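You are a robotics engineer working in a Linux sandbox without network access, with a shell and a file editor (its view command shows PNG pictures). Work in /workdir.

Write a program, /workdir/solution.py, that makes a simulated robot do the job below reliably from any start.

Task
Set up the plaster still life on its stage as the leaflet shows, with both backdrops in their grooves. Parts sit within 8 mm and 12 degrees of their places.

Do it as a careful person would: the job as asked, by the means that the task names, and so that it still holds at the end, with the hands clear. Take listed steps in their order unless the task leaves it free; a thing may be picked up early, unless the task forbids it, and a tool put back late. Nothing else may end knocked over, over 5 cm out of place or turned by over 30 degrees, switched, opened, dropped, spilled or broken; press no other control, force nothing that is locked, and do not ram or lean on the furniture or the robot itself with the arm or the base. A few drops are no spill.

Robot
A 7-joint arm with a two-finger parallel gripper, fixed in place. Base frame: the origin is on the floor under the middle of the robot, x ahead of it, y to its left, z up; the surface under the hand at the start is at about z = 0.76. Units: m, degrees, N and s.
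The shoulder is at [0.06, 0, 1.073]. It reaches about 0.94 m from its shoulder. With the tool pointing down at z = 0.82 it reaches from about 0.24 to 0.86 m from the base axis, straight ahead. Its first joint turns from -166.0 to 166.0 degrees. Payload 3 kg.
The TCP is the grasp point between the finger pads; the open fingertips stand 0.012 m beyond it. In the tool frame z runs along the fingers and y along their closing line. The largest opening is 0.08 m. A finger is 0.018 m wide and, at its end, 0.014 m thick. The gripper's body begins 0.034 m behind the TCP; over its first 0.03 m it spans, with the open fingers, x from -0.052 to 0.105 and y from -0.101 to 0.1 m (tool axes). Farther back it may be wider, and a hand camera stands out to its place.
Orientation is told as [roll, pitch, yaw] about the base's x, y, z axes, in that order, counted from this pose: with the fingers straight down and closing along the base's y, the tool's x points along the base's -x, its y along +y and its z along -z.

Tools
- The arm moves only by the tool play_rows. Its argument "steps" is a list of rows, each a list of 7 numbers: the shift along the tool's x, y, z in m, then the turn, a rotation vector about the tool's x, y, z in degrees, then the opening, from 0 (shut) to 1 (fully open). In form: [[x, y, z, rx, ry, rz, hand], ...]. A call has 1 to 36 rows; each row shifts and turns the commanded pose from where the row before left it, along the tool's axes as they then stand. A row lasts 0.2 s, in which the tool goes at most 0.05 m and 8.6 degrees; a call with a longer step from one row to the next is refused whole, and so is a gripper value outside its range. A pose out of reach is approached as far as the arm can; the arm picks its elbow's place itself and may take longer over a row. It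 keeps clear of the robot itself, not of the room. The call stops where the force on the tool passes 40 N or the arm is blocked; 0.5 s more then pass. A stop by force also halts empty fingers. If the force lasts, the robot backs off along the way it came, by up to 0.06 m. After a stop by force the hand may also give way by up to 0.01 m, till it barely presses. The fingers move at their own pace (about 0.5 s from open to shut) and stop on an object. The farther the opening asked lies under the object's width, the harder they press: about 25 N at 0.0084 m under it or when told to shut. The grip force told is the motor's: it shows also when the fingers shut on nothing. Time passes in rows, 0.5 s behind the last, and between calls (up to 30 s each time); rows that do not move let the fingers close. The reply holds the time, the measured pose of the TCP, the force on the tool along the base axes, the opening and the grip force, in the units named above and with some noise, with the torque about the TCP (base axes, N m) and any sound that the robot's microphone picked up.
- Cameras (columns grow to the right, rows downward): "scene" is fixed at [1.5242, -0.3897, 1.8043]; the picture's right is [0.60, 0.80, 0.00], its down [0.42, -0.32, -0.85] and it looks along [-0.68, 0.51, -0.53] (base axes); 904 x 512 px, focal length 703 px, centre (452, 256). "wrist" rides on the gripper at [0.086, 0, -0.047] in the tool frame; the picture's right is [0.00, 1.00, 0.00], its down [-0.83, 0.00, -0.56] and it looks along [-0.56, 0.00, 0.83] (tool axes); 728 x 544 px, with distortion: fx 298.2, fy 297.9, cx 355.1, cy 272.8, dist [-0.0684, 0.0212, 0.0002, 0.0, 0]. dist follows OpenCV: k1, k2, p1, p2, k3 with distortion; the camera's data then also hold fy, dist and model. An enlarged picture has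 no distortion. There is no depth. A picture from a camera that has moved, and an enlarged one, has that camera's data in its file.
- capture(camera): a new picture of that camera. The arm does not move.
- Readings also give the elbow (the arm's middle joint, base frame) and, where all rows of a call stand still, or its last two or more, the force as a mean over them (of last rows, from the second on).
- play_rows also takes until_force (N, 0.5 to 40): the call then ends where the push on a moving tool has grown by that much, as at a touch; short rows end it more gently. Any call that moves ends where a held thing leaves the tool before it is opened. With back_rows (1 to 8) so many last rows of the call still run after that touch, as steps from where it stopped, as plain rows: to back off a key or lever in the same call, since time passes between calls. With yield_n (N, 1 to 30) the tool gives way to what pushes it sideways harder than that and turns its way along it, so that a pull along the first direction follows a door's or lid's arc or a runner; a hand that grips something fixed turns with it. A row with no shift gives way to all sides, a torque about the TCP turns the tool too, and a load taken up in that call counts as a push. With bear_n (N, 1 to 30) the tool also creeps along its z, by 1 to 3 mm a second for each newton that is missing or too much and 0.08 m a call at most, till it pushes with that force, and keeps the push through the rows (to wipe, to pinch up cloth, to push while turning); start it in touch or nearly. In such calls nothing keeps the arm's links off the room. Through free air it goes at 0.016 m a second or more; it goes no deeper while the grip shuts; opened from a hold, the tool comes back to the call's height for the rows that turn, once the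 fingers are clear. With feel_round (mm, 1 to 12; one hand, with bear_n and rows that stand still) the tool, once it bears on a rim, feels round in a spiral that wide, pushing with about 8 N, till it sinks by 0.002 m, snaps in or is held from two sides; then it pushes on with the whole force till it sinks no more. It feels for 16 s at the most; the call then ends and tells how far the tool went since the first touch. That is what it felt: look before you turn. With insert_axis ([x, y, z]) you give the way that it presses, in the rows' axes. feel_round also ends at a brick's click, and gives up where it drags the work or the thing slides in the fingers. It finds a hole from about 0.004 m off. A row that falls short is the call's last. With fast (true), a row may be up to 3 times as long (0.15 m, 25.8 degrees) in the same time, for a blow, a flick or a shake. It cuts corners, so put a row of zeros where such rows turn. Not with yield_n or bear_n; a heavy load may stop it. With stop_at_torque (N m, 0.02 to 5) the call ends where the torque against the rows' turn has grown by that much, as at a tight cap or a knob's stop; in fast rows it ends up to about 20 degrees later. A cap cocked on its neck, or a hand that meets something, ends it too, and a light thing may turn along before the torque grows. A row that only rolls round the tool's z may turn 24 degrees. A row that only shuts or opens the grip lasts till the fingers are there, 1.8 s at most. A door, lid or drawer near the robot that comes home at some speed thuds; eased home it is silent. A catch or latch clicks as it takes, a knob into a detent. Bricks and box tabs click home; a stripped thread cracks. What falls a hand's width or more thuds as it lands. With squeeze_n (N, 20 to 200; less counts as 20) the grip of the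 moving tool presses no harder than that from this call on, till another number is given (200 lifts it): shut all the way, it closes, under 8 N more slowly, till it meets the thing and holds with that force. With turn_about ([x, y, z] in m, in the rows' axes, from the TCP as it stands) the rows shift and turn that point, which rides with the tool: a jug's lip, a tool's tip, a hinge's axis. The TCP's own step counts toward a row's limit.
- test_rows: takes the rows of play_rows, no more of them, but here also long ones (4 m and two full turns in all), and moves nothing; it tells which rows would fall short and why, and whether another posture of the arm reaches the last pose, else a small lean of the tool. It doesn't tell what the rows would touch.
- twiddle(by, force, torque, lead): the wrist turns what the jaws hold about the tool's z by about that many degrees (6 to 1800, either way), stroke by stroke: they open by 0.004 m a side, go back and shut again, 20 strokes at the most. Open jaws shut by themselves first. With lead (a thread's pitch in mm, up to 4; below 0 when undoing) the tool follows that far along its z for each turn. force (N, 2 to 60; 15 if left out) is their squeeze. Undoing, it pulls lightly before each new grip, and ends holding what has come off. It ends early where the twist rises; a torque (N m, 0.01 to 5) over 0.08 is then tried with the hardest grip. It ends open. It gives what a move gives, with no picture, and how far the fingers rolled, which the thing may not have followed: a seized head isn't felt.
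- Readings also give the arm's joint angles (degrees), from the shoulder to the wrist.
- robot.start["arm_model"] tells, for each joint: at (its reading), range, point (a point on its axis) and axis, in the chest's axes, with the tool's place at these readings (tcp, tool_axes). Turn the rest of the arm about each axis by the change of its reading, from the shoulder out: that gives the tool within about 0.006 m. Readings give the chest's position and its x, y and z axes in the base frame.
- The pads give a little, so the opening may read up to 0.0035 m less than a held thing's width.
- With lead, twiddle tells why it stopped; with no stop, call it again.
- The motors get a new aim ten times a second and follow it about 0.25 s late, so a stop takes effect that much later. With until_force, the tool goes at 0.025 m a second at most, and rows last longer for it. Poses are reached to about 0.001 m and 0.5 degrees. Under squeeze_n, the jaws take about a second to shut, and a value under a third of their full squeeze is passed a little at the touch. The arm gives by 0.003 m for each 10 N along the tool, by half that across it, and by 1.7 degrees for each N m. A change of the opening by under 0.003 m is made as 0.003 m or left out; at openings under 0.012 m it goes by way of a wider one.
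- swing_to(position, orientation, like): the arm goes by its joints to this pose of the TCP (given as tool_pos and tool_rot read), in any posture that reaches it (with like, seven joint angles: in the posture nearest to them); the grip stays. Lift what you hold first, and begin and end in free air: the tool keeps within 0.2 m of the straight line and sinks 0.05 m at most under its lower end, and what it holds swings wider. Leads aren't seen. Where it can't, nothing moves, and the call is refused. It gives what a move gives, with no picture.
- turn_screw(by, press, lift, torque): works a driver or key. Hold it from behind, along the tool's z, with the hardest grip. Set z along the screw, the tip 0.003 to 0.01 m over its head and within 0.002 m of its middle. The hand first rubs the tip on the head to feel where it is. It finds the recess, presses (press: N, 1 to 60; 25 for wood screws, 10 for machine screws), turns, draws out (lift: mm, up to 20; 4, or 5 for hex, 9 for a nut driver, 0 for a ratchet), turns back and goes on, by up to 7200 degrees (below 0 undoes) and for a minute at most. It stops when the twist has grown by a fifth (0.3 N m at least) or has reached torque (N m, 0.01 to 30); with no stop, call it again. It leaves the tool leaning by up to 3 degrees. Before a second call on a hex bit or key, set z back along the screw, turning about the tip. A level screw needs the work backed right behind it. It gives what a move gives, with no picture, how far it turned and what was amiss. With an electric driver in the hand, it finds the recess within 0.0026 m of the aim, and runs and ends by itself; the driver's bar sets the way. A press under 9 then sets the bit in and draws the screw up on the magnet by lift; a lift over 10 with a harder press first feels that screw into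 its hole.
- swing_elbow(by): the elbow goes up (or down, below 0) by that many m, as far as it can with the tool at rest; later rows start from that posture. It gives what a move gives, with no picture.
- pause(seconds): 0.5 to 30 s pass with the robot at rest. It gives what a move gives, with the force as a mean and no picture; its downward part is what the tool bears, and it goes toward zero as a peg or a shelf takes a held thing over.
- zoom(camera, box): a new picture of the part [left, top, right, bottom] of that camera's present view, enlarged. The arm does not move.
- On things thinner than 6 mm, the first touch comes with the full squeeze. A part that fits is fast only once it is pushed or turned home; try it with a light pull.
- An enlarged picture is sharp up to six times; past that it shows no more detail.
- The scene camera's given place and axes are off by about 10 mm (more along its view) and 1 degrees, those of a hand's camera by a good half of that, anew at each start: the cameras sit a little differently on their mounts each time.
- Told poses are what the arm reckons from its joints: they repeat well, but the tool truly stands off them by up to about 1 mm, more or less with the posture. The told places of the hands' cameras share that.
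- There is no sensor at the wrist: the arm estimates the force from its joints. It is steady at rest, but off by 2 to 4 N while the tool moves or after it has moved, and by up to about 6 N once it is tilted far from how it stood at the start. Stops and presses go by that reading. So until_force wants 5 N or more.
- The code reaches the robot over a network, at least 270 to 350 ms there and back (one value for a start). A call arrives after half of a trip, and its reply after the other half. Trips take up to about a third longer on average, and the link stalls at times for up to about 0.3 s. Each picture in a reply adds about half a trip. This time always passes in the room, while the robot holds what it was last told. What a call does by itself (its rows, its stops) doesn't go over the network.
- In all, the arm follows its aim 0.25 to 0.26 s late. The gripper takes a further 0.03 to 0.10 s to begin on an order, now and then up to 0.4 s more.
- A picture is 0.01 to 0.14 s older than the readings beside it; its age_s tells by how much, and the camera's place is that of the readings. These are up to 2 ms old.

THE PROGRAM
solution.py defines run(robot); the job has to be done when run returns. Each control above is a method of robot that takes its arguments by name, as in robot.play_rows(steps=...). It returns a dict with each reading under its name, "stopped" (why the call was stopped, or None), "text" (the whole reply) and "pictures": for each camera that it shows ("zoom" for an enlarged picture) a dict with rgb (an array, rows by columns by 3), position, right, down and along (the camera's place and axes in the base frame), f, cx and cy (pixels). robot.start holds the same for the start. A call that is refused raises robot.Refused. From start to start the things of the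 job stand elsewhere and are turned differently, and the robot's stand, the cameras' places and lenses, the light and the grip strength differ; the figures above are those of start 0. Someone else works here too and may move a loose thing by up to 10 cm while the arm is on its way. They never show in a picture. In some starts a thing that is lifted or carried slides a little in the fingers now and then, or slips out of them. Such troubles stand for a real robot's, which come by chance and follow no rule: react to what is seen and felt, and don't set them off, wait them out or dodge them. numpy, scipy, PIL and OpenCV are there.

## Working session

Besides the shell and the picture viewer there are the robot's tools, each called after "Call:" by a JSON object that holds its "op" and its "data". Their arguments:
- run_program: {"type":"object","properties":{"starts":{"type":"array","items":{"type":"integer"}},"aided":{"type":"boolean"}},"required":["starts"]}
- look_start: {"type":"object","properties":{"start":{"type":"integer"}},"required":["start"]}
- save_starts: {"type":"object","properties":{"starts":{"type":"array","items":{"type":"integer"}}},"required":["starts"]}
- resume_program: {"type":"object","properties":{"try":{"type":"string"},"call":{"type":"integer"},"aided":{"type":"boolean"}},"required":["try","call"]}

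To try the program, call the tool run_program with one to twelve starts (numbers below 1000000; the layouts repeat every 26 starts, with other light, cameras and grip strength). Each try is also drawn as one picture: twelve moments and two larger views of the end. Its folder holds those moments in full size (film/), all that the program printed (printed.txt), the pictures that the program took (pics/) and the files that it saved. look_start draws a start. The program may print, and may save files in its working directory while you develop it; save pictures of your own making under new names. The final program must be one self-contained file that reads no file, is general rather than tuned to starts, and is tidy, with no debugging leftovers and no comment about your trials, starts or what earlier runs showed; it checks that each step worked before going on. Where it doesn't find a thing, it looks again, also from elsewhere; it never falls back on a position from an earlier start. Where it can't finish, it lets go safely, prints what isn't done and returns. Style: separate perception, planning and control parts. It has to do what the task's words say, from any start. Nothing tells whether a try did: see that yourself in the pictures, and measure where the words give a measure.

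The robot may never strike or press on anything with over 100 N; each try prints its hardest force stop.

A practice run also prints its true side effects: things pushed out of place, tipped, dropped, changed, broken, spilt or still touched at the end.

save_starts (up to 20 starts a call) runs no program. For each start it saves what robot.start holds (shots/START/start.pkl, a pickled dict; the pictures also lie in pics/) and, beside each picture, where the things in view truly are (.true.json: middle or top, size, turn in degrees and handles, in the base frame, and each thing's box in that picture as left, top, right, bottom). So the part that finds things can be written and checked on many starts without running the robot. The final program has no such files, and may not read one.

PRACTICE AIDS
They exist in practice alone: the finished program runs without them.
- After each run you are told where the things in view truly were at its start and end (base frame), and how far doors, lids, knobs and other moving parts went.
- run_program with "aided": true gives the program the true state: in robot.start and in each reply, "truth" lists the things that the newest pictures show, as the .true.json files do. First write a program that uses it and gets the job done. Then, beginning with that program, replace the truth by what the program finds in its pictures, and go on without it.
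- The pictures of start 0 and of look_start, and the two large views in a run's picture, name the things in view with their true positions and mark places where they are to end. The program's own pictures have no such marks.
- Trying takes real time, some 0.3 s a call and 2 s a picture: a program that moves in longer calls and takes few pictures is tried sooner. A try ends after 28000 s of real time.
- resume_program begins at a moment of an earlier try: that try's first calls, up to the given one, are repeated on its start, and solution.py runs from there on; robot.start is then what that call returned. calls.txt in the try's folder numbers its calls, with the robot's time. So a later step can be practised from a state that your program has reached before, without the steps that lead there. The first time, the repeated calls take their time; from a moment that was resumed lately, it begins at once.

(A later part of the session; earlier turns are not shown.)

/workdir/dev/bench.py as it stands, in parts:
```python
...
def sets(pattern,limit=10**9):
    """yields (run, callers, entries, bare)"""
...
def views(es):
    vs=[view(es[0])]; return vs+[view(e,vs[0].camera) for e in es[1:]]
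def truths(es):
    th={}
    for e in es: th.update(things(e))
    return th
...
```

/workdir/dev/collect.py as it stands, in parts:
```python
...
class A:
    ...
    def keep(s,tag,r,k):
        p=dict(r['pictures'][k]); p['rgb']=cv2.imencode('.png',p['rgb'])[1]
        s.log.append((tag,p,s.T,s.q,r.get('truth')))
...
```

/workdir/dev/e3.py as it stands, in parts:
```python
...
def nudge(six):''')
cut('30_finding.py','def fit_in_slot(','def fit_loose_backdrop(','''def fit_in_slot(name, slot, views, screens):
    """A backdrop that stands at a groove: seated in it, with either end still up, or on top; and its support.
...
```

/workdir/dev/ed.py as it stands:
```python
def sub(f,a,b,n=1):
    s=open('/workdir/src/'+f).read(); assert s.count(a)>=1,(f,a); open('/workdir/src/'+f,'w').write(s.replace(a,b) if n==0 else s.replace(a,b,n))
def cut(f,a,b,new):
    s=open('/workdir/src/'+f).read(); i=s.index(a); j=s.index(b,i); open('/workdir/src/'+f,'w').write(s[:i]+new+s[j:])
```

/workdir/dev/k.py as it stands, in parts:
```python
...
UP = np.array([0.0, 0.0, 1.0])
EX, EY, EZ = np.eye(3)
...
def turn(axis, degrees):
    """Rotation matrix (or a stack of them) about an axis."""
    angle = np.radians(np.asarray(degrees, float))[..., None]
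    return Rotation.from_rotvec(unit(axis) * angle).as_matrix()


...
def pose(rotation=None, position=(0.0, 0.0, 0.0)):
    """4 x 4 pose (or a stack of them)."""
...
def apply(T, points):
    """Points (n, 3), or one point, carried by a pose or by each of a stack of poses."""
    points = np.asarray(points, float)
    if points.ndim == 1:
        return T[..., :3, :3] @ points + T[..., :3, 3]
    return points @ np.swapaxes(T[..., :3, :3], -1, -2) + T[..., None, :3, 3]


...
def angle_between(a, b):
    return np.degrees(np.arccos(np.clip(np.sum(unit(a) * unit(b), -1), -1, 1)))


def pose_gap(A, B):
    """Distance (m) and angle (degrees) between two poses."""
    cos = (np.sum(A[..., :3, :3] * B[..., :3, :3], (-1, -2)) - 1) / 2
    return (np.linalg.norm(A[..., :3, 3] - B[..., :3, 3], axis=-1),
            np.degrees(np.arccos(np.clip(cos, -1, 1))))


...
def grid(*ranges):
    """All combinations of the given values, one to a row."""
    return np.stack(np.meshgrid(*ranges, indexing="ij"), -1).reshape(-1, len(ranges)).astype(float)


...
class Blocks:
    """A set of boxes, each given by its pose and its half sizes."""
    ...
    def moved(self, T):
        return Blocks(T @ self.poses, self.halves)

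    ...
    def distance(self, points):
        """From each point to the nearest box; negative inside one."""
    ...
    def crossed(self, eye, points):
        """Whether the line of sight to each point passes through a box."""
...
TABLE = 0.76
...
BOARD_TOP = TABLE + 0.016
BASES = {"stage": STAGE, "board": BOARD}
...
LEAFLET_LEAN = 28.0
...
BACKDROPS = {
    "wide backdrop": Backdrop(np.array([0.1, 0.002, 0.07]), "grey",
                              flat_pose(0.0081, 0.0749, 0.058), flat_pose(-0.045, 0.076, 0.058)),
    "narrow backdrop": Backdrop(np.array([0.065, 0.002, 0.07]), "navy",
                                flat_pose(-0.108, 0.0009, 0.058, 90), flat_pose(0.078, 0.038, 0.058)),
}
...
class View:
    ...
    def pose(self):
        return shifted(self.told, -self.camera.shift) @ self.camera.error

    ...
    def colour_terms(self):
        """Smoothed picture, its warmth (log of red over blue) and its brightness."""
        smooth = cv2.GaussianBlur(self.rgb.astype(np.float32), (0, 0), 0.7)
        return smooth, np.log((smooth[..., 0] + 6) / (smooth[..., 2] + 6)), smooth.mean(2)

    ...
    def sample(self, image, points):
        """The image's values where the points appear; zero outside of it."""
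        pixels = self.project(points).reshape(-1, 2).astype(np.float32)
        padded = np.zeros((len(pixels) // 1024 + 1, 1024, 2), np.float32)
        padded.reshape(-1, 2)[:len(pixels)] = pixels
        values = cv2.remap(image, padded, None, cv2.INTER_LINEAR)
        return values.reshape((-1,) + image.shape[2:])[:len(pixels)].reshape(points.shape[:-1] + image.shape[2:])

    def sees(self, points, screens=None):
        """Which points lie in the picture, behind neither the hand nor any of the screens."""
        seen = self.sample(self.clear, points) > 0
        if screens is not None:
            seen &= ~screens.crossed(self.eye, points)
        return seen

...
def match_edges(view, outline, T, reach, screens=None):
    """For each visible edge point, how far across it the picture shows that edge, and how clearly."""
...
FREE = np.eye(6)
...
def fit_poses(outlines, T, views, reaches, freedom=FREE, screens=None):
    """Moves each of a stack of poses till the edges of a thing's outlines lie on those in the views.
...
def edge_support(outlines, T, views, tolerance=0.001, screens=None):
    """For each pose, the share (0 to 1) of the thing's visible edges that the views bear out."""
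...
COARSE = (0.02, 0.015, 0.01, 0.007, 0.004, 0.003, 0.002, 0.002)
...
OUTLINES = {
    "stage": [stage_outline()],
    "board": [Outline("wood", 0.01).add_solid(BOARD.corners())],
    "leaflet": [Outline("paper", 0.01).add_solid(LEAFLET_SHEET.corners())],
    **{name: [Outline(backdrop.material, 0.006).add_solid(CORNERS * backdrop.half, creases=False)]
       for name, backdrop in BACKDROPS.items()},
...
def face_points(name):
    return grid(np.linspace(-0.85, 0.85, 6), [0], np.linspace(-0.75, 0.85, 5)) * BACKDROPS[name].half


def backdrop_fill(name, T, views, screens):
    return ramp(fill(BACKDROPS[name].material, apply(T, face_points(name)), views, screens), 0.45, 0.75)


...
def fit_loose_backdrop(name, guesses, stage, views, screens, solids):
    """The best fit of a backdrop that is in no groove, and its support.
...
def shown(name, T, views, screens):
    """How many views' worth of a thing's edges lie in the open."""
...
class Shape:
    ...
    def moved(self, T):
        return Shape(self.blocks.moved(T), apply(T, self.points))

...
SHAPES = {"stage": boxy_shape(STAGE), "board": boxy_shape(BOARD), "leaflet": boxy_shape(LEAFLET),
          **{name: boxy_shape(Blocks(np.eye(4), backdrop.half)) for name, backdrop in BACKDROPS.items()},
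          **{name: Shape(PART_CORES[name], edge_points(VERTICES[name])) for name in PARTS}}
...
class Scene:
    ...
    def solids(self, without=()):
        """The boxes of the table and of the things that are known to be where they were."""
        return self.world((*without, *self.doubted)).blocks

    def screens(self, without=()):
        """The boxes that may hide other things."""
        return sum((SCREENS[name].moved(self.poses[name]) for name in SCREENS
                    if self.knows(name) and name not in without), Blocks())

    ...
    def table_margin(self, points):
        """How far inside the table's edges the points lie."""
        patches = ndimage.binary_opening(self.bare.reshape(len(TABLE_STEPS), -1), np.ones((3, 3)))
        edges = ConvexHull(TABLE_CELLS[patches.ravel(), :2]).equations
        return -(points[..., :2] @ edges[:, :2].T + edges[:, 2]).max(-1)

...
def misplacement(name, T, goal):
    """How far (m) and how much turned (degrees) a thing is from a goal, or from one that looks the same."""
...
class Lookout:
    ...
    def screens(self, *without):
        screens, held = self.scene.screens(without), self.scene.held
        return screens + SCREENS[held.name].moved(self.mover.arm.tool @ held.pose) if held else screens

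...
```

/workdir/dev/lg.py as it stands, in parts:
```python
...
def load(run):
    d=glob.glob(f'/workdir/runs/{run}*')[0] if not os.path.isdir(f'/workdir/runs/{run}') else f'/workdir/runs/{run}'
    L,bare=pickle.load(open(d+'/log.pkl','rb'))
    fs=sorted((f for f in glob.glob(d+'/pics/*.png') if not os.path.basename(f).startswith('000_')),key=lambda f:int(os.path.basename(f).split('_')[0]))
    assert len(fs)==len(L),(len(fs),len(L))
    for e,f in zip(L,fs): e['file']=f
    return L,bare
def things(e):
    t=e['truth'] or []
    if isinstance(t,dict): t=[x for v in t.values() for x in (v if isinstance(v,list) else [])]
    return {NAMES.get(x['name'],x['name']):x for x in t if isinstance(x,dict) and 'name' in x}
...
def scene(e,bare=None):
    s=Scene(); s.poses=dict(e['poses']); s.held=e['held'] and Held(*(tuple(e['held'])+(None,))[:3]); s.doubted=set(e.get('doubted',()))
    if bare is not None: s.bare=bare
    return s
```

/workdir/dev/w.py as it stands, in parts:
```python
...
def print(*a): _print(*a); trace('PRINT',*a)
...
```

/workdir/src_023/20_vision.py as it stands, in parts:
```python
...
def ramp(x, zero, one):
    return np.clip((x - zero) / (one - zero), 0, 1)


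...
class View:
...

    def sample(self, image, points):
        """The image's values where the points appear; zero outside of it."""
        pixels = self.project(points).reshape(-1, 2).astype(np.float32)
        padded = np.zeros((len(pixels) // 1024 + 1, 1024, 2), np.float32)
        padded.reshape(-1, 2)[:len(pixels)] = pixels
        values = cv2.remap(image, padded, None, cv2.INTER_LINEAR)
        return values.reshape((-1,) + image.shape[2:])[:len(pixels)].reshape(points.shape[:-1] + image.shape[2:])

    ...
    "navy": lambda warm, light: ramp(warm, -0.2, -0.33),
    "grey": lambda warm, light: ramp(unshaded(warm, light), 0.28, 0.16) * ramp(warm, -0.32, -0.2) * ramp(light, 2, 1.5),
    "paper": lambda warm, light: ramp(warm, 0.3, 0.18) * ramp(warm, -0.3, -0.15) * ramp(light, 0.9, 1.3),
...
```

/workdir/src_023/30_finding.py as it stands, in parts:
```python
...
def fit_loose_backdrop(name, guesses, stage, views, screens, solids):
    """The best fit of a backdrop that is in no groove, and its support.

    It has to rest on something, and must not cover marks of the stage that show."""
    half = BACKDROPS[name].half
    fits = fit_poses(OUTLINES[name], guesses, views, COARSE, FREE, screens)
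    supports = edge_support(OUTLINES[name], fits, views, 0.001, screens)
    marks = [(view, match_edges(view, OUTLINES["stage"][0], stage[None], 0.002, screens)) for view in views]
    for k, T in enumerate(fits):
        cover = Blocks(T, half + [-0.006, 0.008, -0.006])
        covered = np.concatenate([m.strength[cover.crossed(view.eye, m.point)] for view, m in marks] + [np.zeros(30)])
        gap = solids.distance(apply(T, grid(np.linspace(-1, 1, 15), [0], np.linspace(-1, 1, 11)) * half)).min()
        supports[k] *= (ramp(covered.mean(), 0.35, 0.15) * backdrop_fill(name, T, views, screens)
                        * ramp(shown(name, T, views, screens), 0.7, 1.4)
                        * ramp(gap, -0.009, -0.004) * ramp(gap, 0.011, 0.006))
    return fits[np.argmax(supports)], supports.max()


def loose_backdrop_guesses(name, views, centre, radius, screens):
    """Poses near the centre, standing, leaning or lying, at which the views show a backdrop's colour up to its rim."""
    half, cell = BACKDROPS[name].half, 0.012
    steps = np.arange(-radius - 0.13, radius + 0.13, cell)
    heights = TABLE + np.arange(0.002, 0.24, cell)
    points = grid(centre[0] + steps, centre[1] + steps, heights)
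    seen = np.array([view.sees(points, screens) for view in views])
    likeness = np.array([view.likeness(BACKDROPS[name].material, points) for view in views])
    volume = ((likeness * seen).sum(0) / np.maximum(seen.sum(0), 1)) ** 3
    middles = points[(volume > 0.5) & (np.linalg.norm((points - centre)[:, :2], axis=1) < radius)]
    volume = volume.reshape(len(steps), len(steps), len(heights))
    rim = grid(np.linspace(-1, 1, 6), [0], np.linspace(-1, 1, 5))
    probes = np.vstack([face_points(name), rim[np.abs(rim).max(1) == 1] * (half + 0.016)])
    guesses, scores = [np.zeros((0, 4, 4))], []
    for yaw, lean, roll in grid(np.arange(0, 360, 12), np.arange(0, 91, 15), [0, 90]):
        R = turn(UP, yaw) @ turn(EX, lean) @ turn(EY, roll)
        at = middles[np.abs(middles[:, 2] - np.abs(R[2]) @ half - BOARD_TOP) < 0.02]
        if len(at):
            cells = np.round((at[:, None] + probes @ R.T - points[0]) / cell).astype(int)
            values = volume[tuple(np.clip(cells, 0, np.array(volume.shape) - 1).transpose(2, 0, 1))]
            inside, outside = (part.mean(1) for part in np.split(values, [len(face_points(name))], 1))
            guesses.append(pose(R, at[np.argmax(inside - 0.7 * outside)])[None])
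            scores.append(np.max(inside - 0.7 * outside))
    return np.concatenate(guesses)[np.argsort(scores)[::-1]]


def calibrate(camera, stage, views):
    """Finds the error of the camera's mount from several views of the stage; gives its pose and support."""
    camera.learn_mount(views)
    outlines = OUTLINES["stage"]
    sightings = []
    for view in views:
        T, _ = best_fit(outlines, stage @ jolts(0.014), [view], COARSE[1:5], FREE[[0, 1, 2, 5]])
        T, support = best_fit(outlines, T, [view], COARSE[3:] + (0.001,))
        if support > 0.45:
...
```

```bash
cd /workdir/dev; cat bench.py draw.py sheet.py; python b_loose.py 024 023_start14 2>&1 | head -40; python - <<'EOF'
from lg import *
import glob
for d in sorted(glob.glob('/workdir/runs/024*')):
    L,b=load(os.path.basename(d)); th={}
    for e in L[-3:]: th.update(things(e))
    for n in BACKDROPS:
        if n in th and abs(th[n]['centre'][2]-0.835)>0.002: print(d[-2:],th[n])
EOF
```

```text
from lg import *
def sets(pattern,limit=10**9):
    """yields (run, callers, entries, bare)"""
    for d in sorted(glob.glob(f'/workdir/runs/{pattern}*')):
        run=os.path.basename(d)
        try: L,b=load(run)
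        except Exception as x: print(run,x); continue
        G=[]
        for e in L:
            if e['call']>limit: break
            w=[f for f in e['who'] if f not in('close','wide','call')]
            key=(tuple(w),tuple(sorted(e['poses'])),tuple(np.concatenate([T[:3,3] for T in e['poses'].values()] or [[0]]).round(6)))
            lim=4 if w[1] in('hunt_part','examine_board','views_round') else 3 if w[1]=='inspect' else 2
            if G and G[-1][0]==key and w[0]=='views_of' and len(G[-1][1])<lim: G[-1][1].append(e)
            else: G.append((key,[e]))
        for key,es in G: yield run,key[0],es,b
def views(es):
    vs=[view(es[0])]; return vs+[view(e,vs[0].camera) for e in es[1:]]
def truths(es):
    th={}
    for e in es: th.update(things(e))
    return th
def true_scene(es,bare):
    s=scene(es[0],bare)
    for n in PARTS: s.poses.pop(n,None)
    return s
from k import *
def draw(view,items,scale=1,im=None):
    im=cv2.resize(view.rgb[:,:,::-1].copy(),None,fx=scale,fy=scale,interpolation=cv2.INTER_CUBIC) if im is None else im
    for o,T,c in items:
        p=np.vstack([x.visible(T[None],view.eye)[1] for x in o])
        for u in (view.project(p)+.5)*scale-.5:
            if np.abs(u).max()<5000: cv2.circle(im,tuple(int(x*16) for x in u),16,c,-1,cv2.LINE_AA,4)
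    return im
import sys, cv2, numpy as np
def sheet(ims,out,cols=4,w=480,labels=None):
    h=int(w*544/728); o=[]
    for i,im in enumerate(ims):
        s=min(w/im.shape[1],h/im.shape[0]); r=cv2.resize(im,None,fx=s,fy=s,interpolation=cv2.INTER_AREA)
        c=np.zeros((h,w,3),np.uint8); c[:r.shape[0],:r.shape[1]]=r[:h,:w] if r.ndim==3 else r[:h,:w,None]
        if labels: cv2.putText(c,str(labels[i]),(4,18),0,.6,(0,255,255),2)
        o.append(c)
    while len(o)%cols: o.append(o[0]*0)
    cv2.imwrite(out,np.vstack([np.hstack(o[i:i+cols]) for i in range(0,len(o),cols)]))
if __name__=='__main__':
    fs=sys.argv[3:]
    sheet([cv2.imread(f) for f in fs],'/workdir/dev/s.png',int(sys.argv[1]),int(sys.argv[2]),[f.split('/')[-1][:-4] for f in fs])
024_start52 94 narr sup 0.76 err [-1. -1.  0.] lean 61 true 90 [0.76, 0.826] dist 0.08 t 0.9 2.3
024_start53 68 wide sup 0.00 err [  33. -105.   59.] lean 33 true 90 [0.778, 0.782] dist 0.15 t 0.9 2.1
024_start54 46 wide sup 0.57 err [-1.  0. -1.] lean 70 true 70 [0.776, 0.828] dist 0.06 t 1.0 2.0
024_start55 48 wide sup 0.65 err [ 0. -0.  0.] lean 79 true 79 [0.76, 0.792] dist 0.05 t 1.4 2.1
024_start56 46 wide sup 0.00 err [120. -17.  42.] lean 50 true 90 [0.776, 0.823] dist 0.15 t 0.8 2.0
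024_start58 48 wide sup 0.00 err [  69. -137.  -46.] lean 74 true 15 [0.76, 0.924] dist 0.04 t 0.9 1.8
024_start59 48 wide sup 0.00 err [121. -88.  -8.] lean 59 true 64 [0.777, 0.843] dist 0.05 t 1.7 2.6
024_start60 48 wide sup 0.56 err [-0.  1. -3.] lean 18 true 17 [0.776, 0.911] dist 0.18 t 0.6 1.5
024_start61 80 narr sup 0.28 err [0. 0. 0.] lean 62 true 75 [0.76, 0.85] dist 0.13 t 0.5 1.5
024_start62 47 wide sup 0.16 err [-0. -0.  1.] lean 0 true 4 [0.764, 0.917] dist 0.02 t 0.6 1.7
024_start63 80 narr sup 0.78 err [ 1. -2.  1.] lean 89 true 90 [0.778, 0.782] dist 0.12 t 0.6 1.6
024_start64 47 wide sup 0.21 err [ 14. -22.  24.] lean 4 true 4 [0.764, 0.917] dist 0.03 t 0.9 1.7
023_start14 55 wide sup 0.18 err [-10. -44.  96.] lean 11 true 97 [0.758, 0.79] dist 0.20 t 0.9 2.0
023_start14 61 wide sup 0.13 err [273.  76.  58.] lean 25 true 97 [0.758, 0.79] dist 0.07 t 0.7 1.8
023_start14 67 wide sup 0.00 err [ 519. -120.   22.] lean 81 true 97 [0.758, 0.79] dist 0.55 t 1.4 3.1
023_start14 73 wide sup 0.00 err [431. -88.  80.] lean 30 true 97 [0.758, 0.79] dist 0.20 t 1.1 1.9
023_start14 79 wide sup 0.00 err [ 526. -117.   53.] lean 19 true 97 [0.758, 0.79] dist 0.37 t 1.4 2.3
023_start14 86 wide sup 0.00 err [513. -95.  13.] lean 76 true 97 [0.758, 0.79] dist 0.31 t 0.8 1.9
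023_start14 92 wide sup 0.57 err [0. 1. 0.] lean 82 true 97 [0.758, 0.79] dist 0.13 t 1.2 2.0
023_start14 116 wide sup 0.24 err [-37.  15.  -2.] lean 82 true 97 [0.758, 0.79] dist 0.11 t 0.9 1.7
023_start14 140 wide sup 0.54 err [-1.  1.  0.] lean 82 true 97 [0.758, 0.79] dist 0.01 t 0.7 1.6
023_start14 160 wide sup 0.09 err [  68. -231.   87.] lean 10 true 97 [0.758, 0.79] dist 0.01 t 0.7 1.8
023_start14 198 wide sup 0.06 err [-145.  178.   90.] lean 8 true 97 [0.758, 0.79] dist 0.01 t 0.9 2.0
023_start14 258 wide sup 0.59 err [-1. -0.  1.] lean 82 true 97 [0.758, 0.79] dist 0.01 t 1.0 2.2
023_start14 272 wide sup 0.66 err [-1.  1. -1.] lean 82 true 97 [0.758, 0.79] dist 0.11 t 1.4 3.0
023_start14 286 wide sup 0.11 err [ 25. 271.  49.] lean 58 true 97 [0.758, 0.79] dist 0.01 t 0.7 1.7
023_start14 296 wide sup 0.00 err [ 538. -128.   31.] lean 66 true 97 [0.758, 0.79] dist 0.56 t 1.2 2.8
023_start14 302 wide sup 0.01 err [ 242. -284.    1.] lean 88 true 97 [0.758, 0.79] dist 0.20 t 1.0 1.7
023_start14 308 wide sup 0.00 err [ 515. -113.   18.] lean 82 true 97 [0.758, 0.79] dist 0.37 t 1.7 3.4
023_start14 314 wide sup 0.00 err [513. -97.  15.] lean 83 true 97 [0.758, 0.79] dist 0.30 t 1.1 2.7
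023_start14 320 wide backdrop none
023_start14 330 wide sup 0.09 err [229.  31. 110.] lean 6 true 97 [0.758, 0.79] dist 0.01 t 1.0 1.9
023_start14 348 wide sup 0.09 err [231.  92.  94.] lean 25 true 97 [0.758, 0.79] dist 0.01 t 0.9 1.9
023_start14 358 wide sup 0.00 err [536. -86.  34.] lean 62 true 97 [0.758, 0.79] dist 0.55 t 0.9 2.4
023_start14 364 wide sup 0.01 err [ 241. -289.   -7.] lean 84 true 97 [0.758, 0.79] dist 0.20 t 0.8 1.8
023_start14 370 wide sup 0.00 err [514. -98.  18.] lean 81 true 97 [0.758, 0.79] dist 0.37 t 1.7 3.1
023_start14 376 wide sup 0.00 err [512. -96.  14.] lean 78 true 97 [0.758, 0.79] dist 0.30 t 1.0 2.3
023_start14 382 wide backdrop none
023_start14 388 wide sup 0.00 err [ 568. -154.   73.] lean 4 true 97 [0.758, 0.79] dist 0.80 t 0.9 2.2
023_start14 394 wide sup 0.54 err [-1.  0.  1.] lean 81 true 97 [0.758, 0.79] dist 0.02 t 1.0 2.1
52 {'name': 'narrow backdrop', 'centre': [0.362, 0.488, 0.793], 'size': [0.13, 0.004, 0.14], 'yaw': 33.0, 'tilt': 90, 'foot_top_z': [0.76, 0.826]}
53 {'name': 'wide backdrop', 'centre': [0.481, 0.644, 0.78], 'size': [0.2, 0.004, 0.14], 'yaw': 24.0, 'tilt': 90, 'foot_top_z': [0.778, 0.782]}
54 {'name': 'wide backdrop', 'centre': [-0.047, 0.761, 0.802], 'size': [0.2, 0.004, 0.14], 'yaw': 0.0, 'tilt': 70, 'foot_top_z': [0.776, 0.828]}
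55 {'name': 'wide backdrop', 'centre': [0.307, 0.728, 0.776], 'size': [0.2, 0.004, 0.14], 'yaw': -2.0, 'tilt': 79, 'foot_top_z': [0.76, 0.792]}
56 {'name': 'wide backdrop', 'centre': [0.222, 0.608, 0.799], 'size': [0.2, 0.004, 0.14], 'yaw': 24.0, 'tilt': 90, 'foot_top_z': [0.776, 0.823]}
58 {'name': 'wide backdrop', 'centre': [0.563, 0.228, 0.842], 'size': [0.2, 0.004, 0.14], 'yaw': -98.0, 'tilt': 15, 'foot_top_z': [0.76, 0.924]}
59 {'name': 'wide backdrop', 'centre': [0.4, 0.708, 0.81], 'size': [0.2, 0.004, 0.14], 'yaw': 11.0, 'tilt': 64, 'foot_top_z': [0.777, 0.843]}
60 {'name': 'wide backdrop', 'centre': [0.436, 0.465, 0.843], 'size': [0.2, 0.004, 0.14], 'yaw': -43.0, 'tilt': 17, 'foot_top_z': [0.776, 0.911]}
61 {'name': 'narrow backdrop', 'centre': [0.543, 0.189, 0.805], 'size': [0.13, 0.004, 0.14], 'yaw': -94.0, 'tilt': 75, 'foot_top_z': [0.76, 0.85]}
62 {'name': 'wide backdrop', 'centre': [0.195, 0.607, 0.84], 'size': [0.2, 0.004, 0.14], 'yaw': -3.0, 'tilt': 4, 'foot_top_z': [0.764, 0.917]}
63 {'name': 'narrow backdrop', 'centre': [0.698, 0.037, 0.78], 'size': [0.13, 0.004, 0.14], 'yaw': -169.0, 'tilt': 90, 'foot_top_z': [0.778, 0.782]}
64 {'name': 'wide backdrop', 'centre': [0.487, 0.487, 0.841], 'size': [0.2, 0.004, 0.14], 'yaw': -46.0, 'tilt': 4, 'foot_top_z': [0.764, 0.917]}
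```

```bash
cd /workdir/dev; cat > fallen.py <<'EOF'
"""true poses of fallen backdrops, from the told centre/yaw/tilt/foot and top"""
from bench import *
from scipy.optimize import least_squares
def true_plate(t,n):
    half=BACKDROPS[n].half; c=np.array(t['centre']); out=[]
    for a in np.arange(-90,91,1.0):
        R=turn(UP,t['yaw'])@turn(EY,a)@turn(EX,np.arange(-180,180,1.0))
        e=np.abs(np.abs(R[:,2])@half-(t['foot_top_z'][1]-t['foot_top_z'][0])/2)*300+np.abs(np.degrees(np.arccos(np.clip(R[:,2,2],-1,1)))-t['tilt'])
        out+=[(x,r) for x,r in zip(e,R) if x<1.5]
    out.sort(key=lambda x:x[0]); keep=[]
    for x,r in out:
        if all(pose_gap(pose(r),pose(k))[1]>3 for k in keep): keep.append(r)
    return pose(np.array(keep),c) if keep else np.zeros((0,4,4))
def cases(*pats):
  for pat in pats:
    for run,who,es,b in sets(pat):
        if who[:2]!=('views_of','views_round') or len(es)<3: continue
        s=scene(es[0],b); th=truths(es)
        for n in s.doubted&set(BACKDROPS):
            if n not in th: continue
            vs=views(es); g=true_plate(th[n],n); sc=sum((BASES[x].moved(s.poses[x]) for x in BASES),s.screens([n]))
            if not len(g): print(run,'no true pose',th[n]); continue
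            T=g[np.argmax(edge_support(OUTLINES[n],g,vs,0.003,sc))]
            V=vs[0].pose; c=V[:3,3]+V[:3,2]*(BOARD_TOP-V[2,3])/V[2,2]
            if np.linalg.norm((c-T[:3,3])[:2])<0.25: yield run,es[-1]['call'],n,T,vs,s,sc,c
if __name__=='__main__':
    import sys
    for run,call,n,T,vs,s,sc,c in cases(*sys.argv[1:]):
        F,sup=fit_loose_backdrop(n,T[None],s.poses['stage'],vs,s.screens([n]),s.solids([n])); p=apply(T,face_points(n)); col=[]
        for v in vs:
            k=v.sees(p,sc); _,w,l=v.colour_terms()
            col.append('%d: %.2f/%.2f±%.2f'%(k.sum(),np.median(v.sample(w,p)[k])-v.camera.neutral,np.median(v.sample(l,p)[k])/v.camera.level,np.std(np.log(v.sample(l,p)[k]+1))) if k.any() else '-')
        print(run,call,n[:4],'sup %.2f edge %.2f shown %.1f'%(sup,edge_support(OUTLINES[n],F,vs,0.001,s.screens([n]))[0],shown(n,F,vs,s.screens([n]))),'gap %.4f %.1f'%pose_gap(F,T),'slope %.0f'%min(angle_between(T[:3,1],UP),angle_between(T[:3,1],-UP)),col)
EOF
python fallen.py 024 023_start14 2>&1 | head -50
```

```text
024_start52 94 narr sup 0.76 edge 0.76 shown 3.0 gap 0.0013 0.2 slope 29 ['30: -0.63/1.09±0.04', '30: -0.59/1.31±0.02', '30: -0.59/1.31±0.01']
024_start53 68 wide sup 0.53 edge 0.56 shown 3.0 gap 0.0014 1.3 slope 0 ['30: -0.17/1.69±0.01', '30: -0.17/1.59±0.04', '30: -0.22/1.56±0.04']
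024_start54 46 wide sup 0.56 edge 0.56 shown 2.7 gap 0.0012 0.6 slope 20 ['29: -0.15/1.32±0.14', '30: -0.09/1.66±0.06', '30: -0.18/1.26±0.09']
024_start55 48 wide sup 0.66 edge 0.66 shown 2.4 gap 0.0002 1.3 slope 11 ['30: -0.14/1.46±0.07', '21: -0.14/1.46±0.07', '30: -0.21/1.22±0.06']
024_start56 46 wide sup 0.44 edge 0.51 shown 2.9 gap 0.0005 0.8 slope 12 ['30: -0.12/1.66±0.01', '30: -0.12/1.63±0.01', '30: -0.15/1.65±0.08']
024_start58 48 wide sup 0.28 edge 0.61 shown 2.9 gap 0.0017 0.4 slope 77 ['30: -0.20/1.47±0.09', '26: 0.07/0.57±0.20', '30: -0.19/1.36±0.09']
024_start59 48 wide sup 0.59 edge 0.59 shown 3.0 gap 0.0008 0.6 slope 26 ['30: -0.16/1.57±0.06', '30: -0.15/1.61±0.04', '30: -0.15/1.57±0.04']
024_start60 48 wide sup 0.56 edge 0.56 shown 3.0 gap 0.0028 0.6 slope 73 ['30: -0.10/1.07±0.09', '30: -0.08/1.19±0.05', '30: -0.13/1.11±0.06']
024_start61 80 narr sup 0.28 edge 0.79 shown 3.0 gap 0.0004 1.0 slope 28 ['30: -0.61/1.11±0.03', '30: -0.65/1.17±0.03', '30: -0.61/1.09±0.13']
024_start62 47 wide sup 0.14 edge 0.61 shown 3.0 gap 0.0017 0.9 slope 90 ['30: 0.02/0.73±0.44', '30: -0.07/1.62±0.19', '30: -0.01/0.92±0.11']
024_start63 80 narr sup 0.79 edge 0.79 shown 2.8 gap 0.0019 1.2 slope 0 ['30: -0.64/1.36±0.04', '27: -0.63/1.18±0.03', '30: -0.63/1.29±0.04']
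024_start64 47 wide sup 0.13 edge 0.54 shown 2.8 gap 0.0048 1.7 slope 90 ['30: 0.01/0.53±0.45', '30: 0.02/0.66±0.39', '26: 0.02/0.66±0.18']
023_start14 55 wide sup 0.13 edge 0.44 shown 2.4 gap 0.0026 1.3 slope 8 ['29: -0.09/1.76±0.02', '24: -0.16/1.23±0.11', '30: -0.09/1.87±0.02']
023_start14 61 wide sup 0.10 edge 0.41 shown 3.0 gap 0.0016 0.9 slope 8 ['30: -0.09/1.81±0.02', '30: -0.09/1.76±0.03', '30: -0.08/1.68±0.07']
023_start14 73 wide sup 0.00 edge 0.34 shown 2.7 gap 0.0019 0.8 slope 8 ['30: -0.09/1.85±0.02', '30: -0.09/1.77±0.02', '30: -0.09/1.77±0.02']
023_start14 92 wide sup 0.57 edge 0.58 shown 2.8 gap 0.0008 0.6 slope 8 ['28: -0.09/1.62±0.02', '29: -0.09/1.74±0.03', '30: -0.17/1.28±0.10']
023_start14 116 wide sup 0.53 edge 0.57 shown 3.0 gap 0.0016 0.6 slope 8 ['30: -0.10/1.83±0.12', '30: -0.09/1.63±0.02', '30: -0.15/1.30±0.13']
023_start14 140 wide sup 0.55 edge 0.56 shown 3.0 gap 0.0011 0.6 slope 8 ['30: -0.09/1.81±0.03', '30: -0.09/1.53±0.02', '30: -0.16/1.28±0.13']
023_start14 160 wide sup 0.38 edge 0.53 shown 3.0 gap 0.0013 0.6 slope 8 ['30: -0.09/1.77±0.09', '30: -0.09/1.73±0.04', '30: -0.16/1.39±0.13']
023_start14 198 wide sup 0.47 edge 0.55 shown 3.0 gap 0.0013 0.6 slope 8 ['30: -0.10/1.63±0.08', '30: -0.09/1.74±0.02', '30: -0.15/1.48±0.13']
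023_start14 258 wide sup 0.58 edge 0.58 shown 3.0 gap 0.0012 0.9 slope 8 ['30: -0.17/1.32±0.11', '30: -0.08/1.70±0.04', '30: -0.15/1.47±0.14']
023_start14 272 wide sup 0.65 edge 0.65 shown 3.0 gap 0.0013 0.6 slope 8 ['30: -0.11/1.48±0.15', '30: -0.08/1.64±0.02', '30: -0.14/1.38±0.13']
023_start14 286 wide sup 0.25 edge 0.47 shown 3.0 gap 0.0013 0.6 slope 8 ['30: -0.09/1.78±0.03', '30: -0.09/1.71±0.02', '30: -0.16/1.40±0.13']
023_start14 302 wide sup 0.25 edge 0.50 shown 2.2 gap 0.0018 1.1 slope 8 ['30: -0.08/1.83±0.09', '25: -0.18/1.20±0.08', '18: -0.09/1.91±0.04']
023_start14 320 wide sup 0.36 edge 0.45 shown 2.8 gap 0.0007 1.2 slope 8 ['30: -0.09/1.68±0.07', '29: -0.16/1.39±0.12', '28: -0.09/1.74±0.02']
023_start14 330 wide sup 0.45 edge 0.51 shown 3.0 gap 0.0018 1.5 slope 8 ['30: -0.09/1.69±0.06', '30: -0.09/1.72±0.02', '30: -0.17/1.33±0.06']
023_start14 348 wide sup 0.22 edge 0.50 shown 3.0 gap 0.0013 0.8 slope 8 ['30: -0.09/1.72±0.06', '30: -0.09/1.66±0.05', '30: -0.09/1.84±0.11']
023_start14 364 wide sup 0.37 edge 0.55 shown 2.2 gap 0.0020 1.1 slope 8 ['30: -0.07/1.78±0.10', '25: -0.18/1.29±0.07', '18: -0.09/1.87±0.04']
023_start14 382 wide sup 0.07 edge 0.43 shown 2.7 gap 0.0008 0.5 slope 8 ['27: -0.09/1.63±0.02', '30: -0.09/1.82±0.12', '30: -0.09/1.85±0.02']
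023_start14 394 wide sup 0.57 edge 0.57 shown 3.0 gap 0.0014 0.8 slope 8 ['30: -0.09/1.62±0.02', '30: -0.09/1.68±0.06', '30: -0.08/1.56±0.02']
023_start14 410 wide sup 0.20 edge 0.49 shown 3.0 gap 0.0009 0.6 slope 8 ['30: -0.11/1.60±0.14', '30: -0.09/1.63±0.02', '30: -0.09/1.87±0.02']
023_start14 440 wide sup 0.32 edge 0.50 shown 2.9 gap 0.0004 0.5 slope 8 ['30: -0.09/1.66±0.02', '30: -0.09/1.66±0.05', '30: -0.09/1.73±0.06']
023_start14 453 wide sup 0.54 edge 0.58 shown 3.0 gap 0.0011 0.9 slope 8 ['30: -0.12/1.58±0.16', '30: -0.09/1.59±0.10', '30: -0.09/1.69±0.02']
023_start14 477 wide sup 0.33 edge 0.53 shown 3.0 gap 0.0012 0.6 slope 8 ['30: -0.09/1.82±0.06', '30: -0.09/1.72±0.06', '30: -0.15/1.36±0.14']
023_start14 493 wide sup 0.67 edge 0.67 shown 2.3 gap 0.0021 1.1 slope 8 ['30: -0.08/1.59±0.09', '19: -0.17/1.29±0.09', '18: -0.09/1.71±0.05']
023_start14 517 wide sup 0.49 edge 0.54 shown 3.0 gap 0.0012 0.5 slope 8 ['30: -0.10/1.74±0.09', '30: -0.15/1.55±0.13', '30: -0.09/1.58±0.03']
```

```bash
cd /workdir/dev; cat > f2.py <<'EOF'
from fallen import *
import sys
for run,call,n,T,vs,s,sc,c in cases(*sys.argv[1:]):
    screens=s.screens([n]); solids=s.solids([n]); half=BACKDROPS[n].half
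    T=fit_poses(OUTLINES[n],T,vs,COARSE,FREE,screens)[0]
    marks=[(v,match_edges(v,OUTLINES["stage"][0],s.poses['stage'][None],0.002,screens)) for v in vs]
    cover=Blocks(T,half+[-0.006,0.008,-0.006]); cov=np.concatenate([m.strength[cover.crossed(v.eye,m.point)] for v,m in marks]+[np.zeros(30)])
    P=apply(T,grid(np.linspace(-1,1,15),[0],np.linspace(-1,1,11))*half)
    gaps={o:round(SHAPES[o].blocks.moved(s.poses[o]).distance(P).min()*1000) for o in s.poses if o!=n}
    pl=apply(s.poses['leaflet']@pose(turn(EX,-LEAFLET_LEAN)),grid(np.linspace(-.19,.19,20),[0],np.linspace(.02,.28,15)))
    pap=[np.percentile(v.sample(v.colour_terms()[2],pl)[v.sees(pl)],70)/v.camera.level for v in vs if v.sees(pl).sum()>20]
    print(run,call,'cov %.2f fill %.2f'%(cov.mean(),backdrop_fill(n,T,vs,screens)),{k:v for k,v in gaps.items() if v<8},np.round(pap,1))
EOF
python f2.py 024
```

```text
024_start52 94 cov 0.00 fill 1.00 {} [2.1 2.5 2.5]
024_start53 68 cov 0.02 fill 0.95 {'stage': 2} [2.5]
024_start54 46 cov 0.00 fill 1.00 {'leaflet': 0, 'board': 1, 'narrow backdrop': 4} [2.4 2.5 2.5]
024_start55 48 cov 0.06 fill 1.00 {'stage': 5, 'leaflet': -3, 'board': 1, 'narrow backdrop': 0} [2.2 2.3 2.1]
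024_start56 46 cov 0.01 fill 0.87 {'board': 1, 'narrow backdrop': -1, 'tube': 3} [2.4 2.2 2.5]
024_start58 48 cov 0.26 fill 1.00 {'leaflet': 2, 'board': 0, 'narrow backdrop': 3} [2.5 2.3 2.2]
024_start59 48 cov 0.01 fill 1.00 {'stage': 1, 'leaflet': 3, 'board': 3, 'narrow backdrop': 4, 'tube': 4} [2.2 1.9 2.2]
024_start60 48 cov 0.04 fill 1.00 {'board': -3, 'narrow backdrop': 2} [2.3 2.5 2. ]
024_start61 80 cov 0.28 fill 1.00 {'stage': 0, 'board': 4, 'prism': 7} [2.  2.1 2. ]
024_start62 47 cov 0.00 fill 1.00 {'board': -8} [2.4 2.3 2.4]
024_start63 80 cov 0.03 fill 1.00 {'stage': 1} [2.5 1.9 2.3]
024_start64 47 cov 0.00 fill 1.00 {'board': -8} [1.8 2.1 2.2]
```

```bash
cd /workdir/dev; cat > e.py <<'EOF'
from ed import *
sub('20_vision.py','ramp(warm, -0.32, -0.2) * ramp(light, 2, 1.5),','ramp(warm, -0.32, -0.2) * ramp(light, 2.3, 1.9),')
sub('20_vision.py','''    def sample(self, image, points):''','''    def patches(self, material):
        """Numbers, from 1 up, the patches that have the material's colour and no edge across them; the rest is 0."""
        layer = self.layer(material)
        light = cv2.GaussianBlur(np.log(layer[..., :3].mean(2) + 10), (0, 0), 1.0)
        plain = (cv2.morphologyEx(light, cv2.MORPH_GRADIENT, np.ones((3, 3))) < 0.06) & (layer[..., 3] > 0.5)
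        return cv2.connectedComponents(plain * self.clear, connectivity=4)[1].astype(np.float32)

    def sample(self, image, points, blend=cv2.INTER_LINEAR):''')
sub('20_vision.py','cv2.remap(image, padded, None, cv2.INTER_LINEAR)','cv2.remap(image, padded, None, blend)')
cut('30_finding.py','def loose_backdrop_guesses','def calibrate(','''def loose_backdrop_guesses(name, views, centre, radius, screens):
    """Poses near the centre, standing, leaning or lying, at which a backdrop would fill a plain patch of a view."""
    half, material, cell = BACKDROPS[name].half, BACKDROPS[name].material, 0.012
    steps, heights = np.arange(-radius - 0.13, radius + 0.13, cell), TABLE + np.arange(0.002, 0.24, cell)
    points, shape = grid(centre[0] + steps, centre[1] + steps, heights), (len(steps), len(steps), len(heights))
    seen = np.array([view.sees(points, screens) for view in views])
    likeness = np.array([view.likeness(material, points) for view in views])
    coloured = ((likeness * seen).sum(0) / np.maximum(seen.sum(0), 1)) ** 3
    likely = (coloured > 0.5) & (np.linalg.norm((points - centre)[:, :2], axis=1) < radius) & (seen.sum(0) > 1)
    rim = grid(np.linspace(-1, 1, 6), [0], np.linspace(-1, 1, 5))
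    face, rim = face_points(name), rim[np.abs(rim).max(1) == 1] * (half + 0.016)
    weights = np.append(np.full(len(face), 1 / len(face)), np.full(len(rim), -0.7 / len(rim)))
    yaw, lean, roll = grid(np.arange(0, 360, 12), np.arange(0, 91, 15), [0, 90]).T
    attitudes = turn(UP, yaw) @ turn(EX, lean) @ turn(EY, roll)
    offsets = np.round(np.vstack([face, rim]) @ np.swapaxes(attitudes, 1, 2) / cell).astype(int)
    guesses = []
    for view, in_view in zip(views, seen):
        patch = view.sample(view.patches(material), points, cv2.INTER_NEAREST).astype(int) * in_view
        sizes = np.bincount(patch[likely], minlength=2)
        for number in [number for number in np.argsort(-sizes)[:4] if number and sizes[number] > 25]:
            volume = (coloured * np.where(in_view, patch == number, 0.6)).reshape(shape)
            middles = np.flatnonzero(likely & (patch == number))
            best = []
            for R, offset in zip(attitudes, offsets):
                at = middles[np.abs(points[middles, 2] - np.abs(R[2]) @ half - BOARD_TOP) < 0.02]
                if len(at):
                    cells = np.array(np.unravel_index(at, shape))[..., None] + offset.T[:, None]
                    scores = volume.ravel()[np.ravel_multi_index(cells, shape, mode="clip")] @ weights
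                    best.append((scores.max(), pose(R, points[at[np.argmax(scores)]])))
            guesses += sorted(best, key=lambda guess: -guess[0])[:10]
    return np.reshape([T for _, T in sorted(guesses, key=lambda guess: -guess[0])], (-1, 4, 4))


''')
sub('30_finding.py','half + [-0.006, 0.008, -0.006]','half + [-0.008, 0.002, -0.008]')
EOF
python e.py; sh mk.sh; cat > f3.py <<'EOF'
from fallen import *
import sys
for run,call,n,T,vs,s,sc,c in cases(*sys.argv[1:]):
    t=time.time(); g=loose_backdrop_guesses(n,vs,c,0.25,sc); g=g[s.table_margin(g[:,:3,3])>-0.03][:60]; t1=time.time()-t
    if not len(g): print(run,call,'none'); continue
    F,sup=fit_loose_backdrop(n,g,s.poses["stage"],vs,s.screens([n]),s.solids([n]))
    m=[misplacement(n,x,T) for x in g]; k=int(np.argmin([a+b/600 for a,b in m]))
    print(run,call,n[:4],'sup %.2f'%sup,'err %.3f %.0f'%misplacement(n,F,T),'nearest guess #%d/%d %.3f %.0f'%(k,len(g),*m[k]),'t %.1f %.1f'%(t1,time.time()-t))
EOF
python f3.py 024 023_start14
```

```text
024_start52 94 narr sup 0.76 err 0.001 0 nearest guess #0/30 0.010 3 t 0.5 1.2
024_start53 68 wide sup 0.72 err 0.001 1 nearest guess #0/60 0.009 0 t 0.7 1.8
024_start54 46 wide sup 0.64 err 0.001 0 nearest guess #3/60 0.008 5 t 0.6 1.4
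024_start55 48 wide sup 0.63 err 0.000 1 nearest guess #1/60 0.011 4 t 0.6 1.5
024_start56 46 wide sup 0.71 err 0.000 1 nearest guess #8/60 0.006 7 t 0.6 2.3
024_start58 48 wide sup 0.72 err 0.002 0 nearest guess #1/60 0.010 8 t 0.9 2.4
024_start59 48 wide sup 0.68 err 0.001 1 nearest guess #0/60 0.003 4 t 1.0 2.0
024_start60 48 wide sup 0.60 err 0.001 1 nearest guess #3/60 0.009 7 t 0.4 1.4
024_start61 80 narr sup 0.79 err 0.000 1 nearest guess #14/40 0.012 16 t 0.3 1.0
024_start62 47 wide sup 0.19 err 0.223 86 nearest guess #7/60 0.008 5 t 0.3 1.3
024_start63 80 narr sup 0.78 err 0.002 1 nearest guess #3/30 0.009 1 t 0.3 0.8
024_start64 47 wide sup 0.44 err 0.103 17 nearest guess #5/60 0.009 5 t 0.4 1.3
023_start14 55 wide sup 0.77 err 0.002 1 nearest guess #4/54 0.006 8 t 0.6 1.4
023_start14 61 wide sup 0.73 err 0.002 1 nearest guess #12/60 0.007 8 t 0.5 1.8
023_start14 73 wide sup 0.75 err 0.002 1 nearest guess #3/60 0.005 8 t 0.7 1.6
023_start14 92 wide sup 0.70 err 0.001 1 nearest guess #3/44 0.013 8 t 0.6 1.4
023_start14 116 wide sup 0.75 err 0.001 1 nearest guess #0/50 0.013 8 t 0.7 1.8
023_start14 140 wide sup 0.71 err 0.001 0 nearest guess #0/60 0.014 8 t 0.7 1.6
023_start14 160 wide sup 0.72 err 0.001 1 nearest guess #6/55 0.001 8 t 0.6 1.6
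023_start14 198 wide sup 0.74 err 0.001 1 nearest guess #0/57 0.012 8 t 0.6 1.5
023_start14 258 wide sup 0.72 err 0.001 1 nearest guess #2/60 0.002 8 t 0.5 1.5
023_start14 272 wide sup 0.75 err 0.001 1 nearest guess #23/55 0.012 8 t 0.6 1.5
023_start14 286 wide sup 0.72 err 0.001 1 nearest guess #0/60 0.013 8 t 0.5 1.4
023_start14 302 wide sup 0.78 err 0.002 1 nearest guess #16/35 0.008 8 t 0.5 1.1
023_start14 320 wide sup 0.68 err 0.000 1 nearest guess #25/60 0.013 8 t 0.6 1.6
023_start14 330 wide sup 0.69 err 0.002 1 nearest guess #0/60 0.006 8 t 0.6 1.5
023_start14 348 wide sup 0.76 err 0.001 1 nearest guess #0/59 0.004 8 t 0.6 1.5
023_start14 364 wide sup 0.80 err 0.002 1 nearest guess #1/40 0.007 8 t 0.6 1.3
023_start14 382 wide sup 0.67 err 0.001 1 nearest guess #3/48 0.013 8 t 0.7 1.5
023_start14 394 wide sup 0.67 err 0.002 1 nearest guess #2/60 0.006 8 t 0.5 1.4
023_start14 410 wide sup 0.73 err 0.001 1 nearest guess #1/60 0.002 8 t 0.6 2.0
023_start14 440 wide sup 0.70 err 0.000 0 nearest guess #23/42 0.012 8 t 1.1 1.8
023_start14 453 wide sup 0.72 err 0.001 1 nearest guess #12/60 0.014 8 t 0.5 1.5
023_start14 477 wide sup 0.74 err 0.001 1 nearest guess #3/60 0.004 8 t 0.6 1.5
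023_start14 493 wide sup 0.80 err 0.002 1 nearest guess #0/34 0.006 8 t 0.6 1.2
023_start14 517 wide sup 0.71 err 0.001 1 nearest guess #1/60 0.012 8 t 0.6 1.5
```

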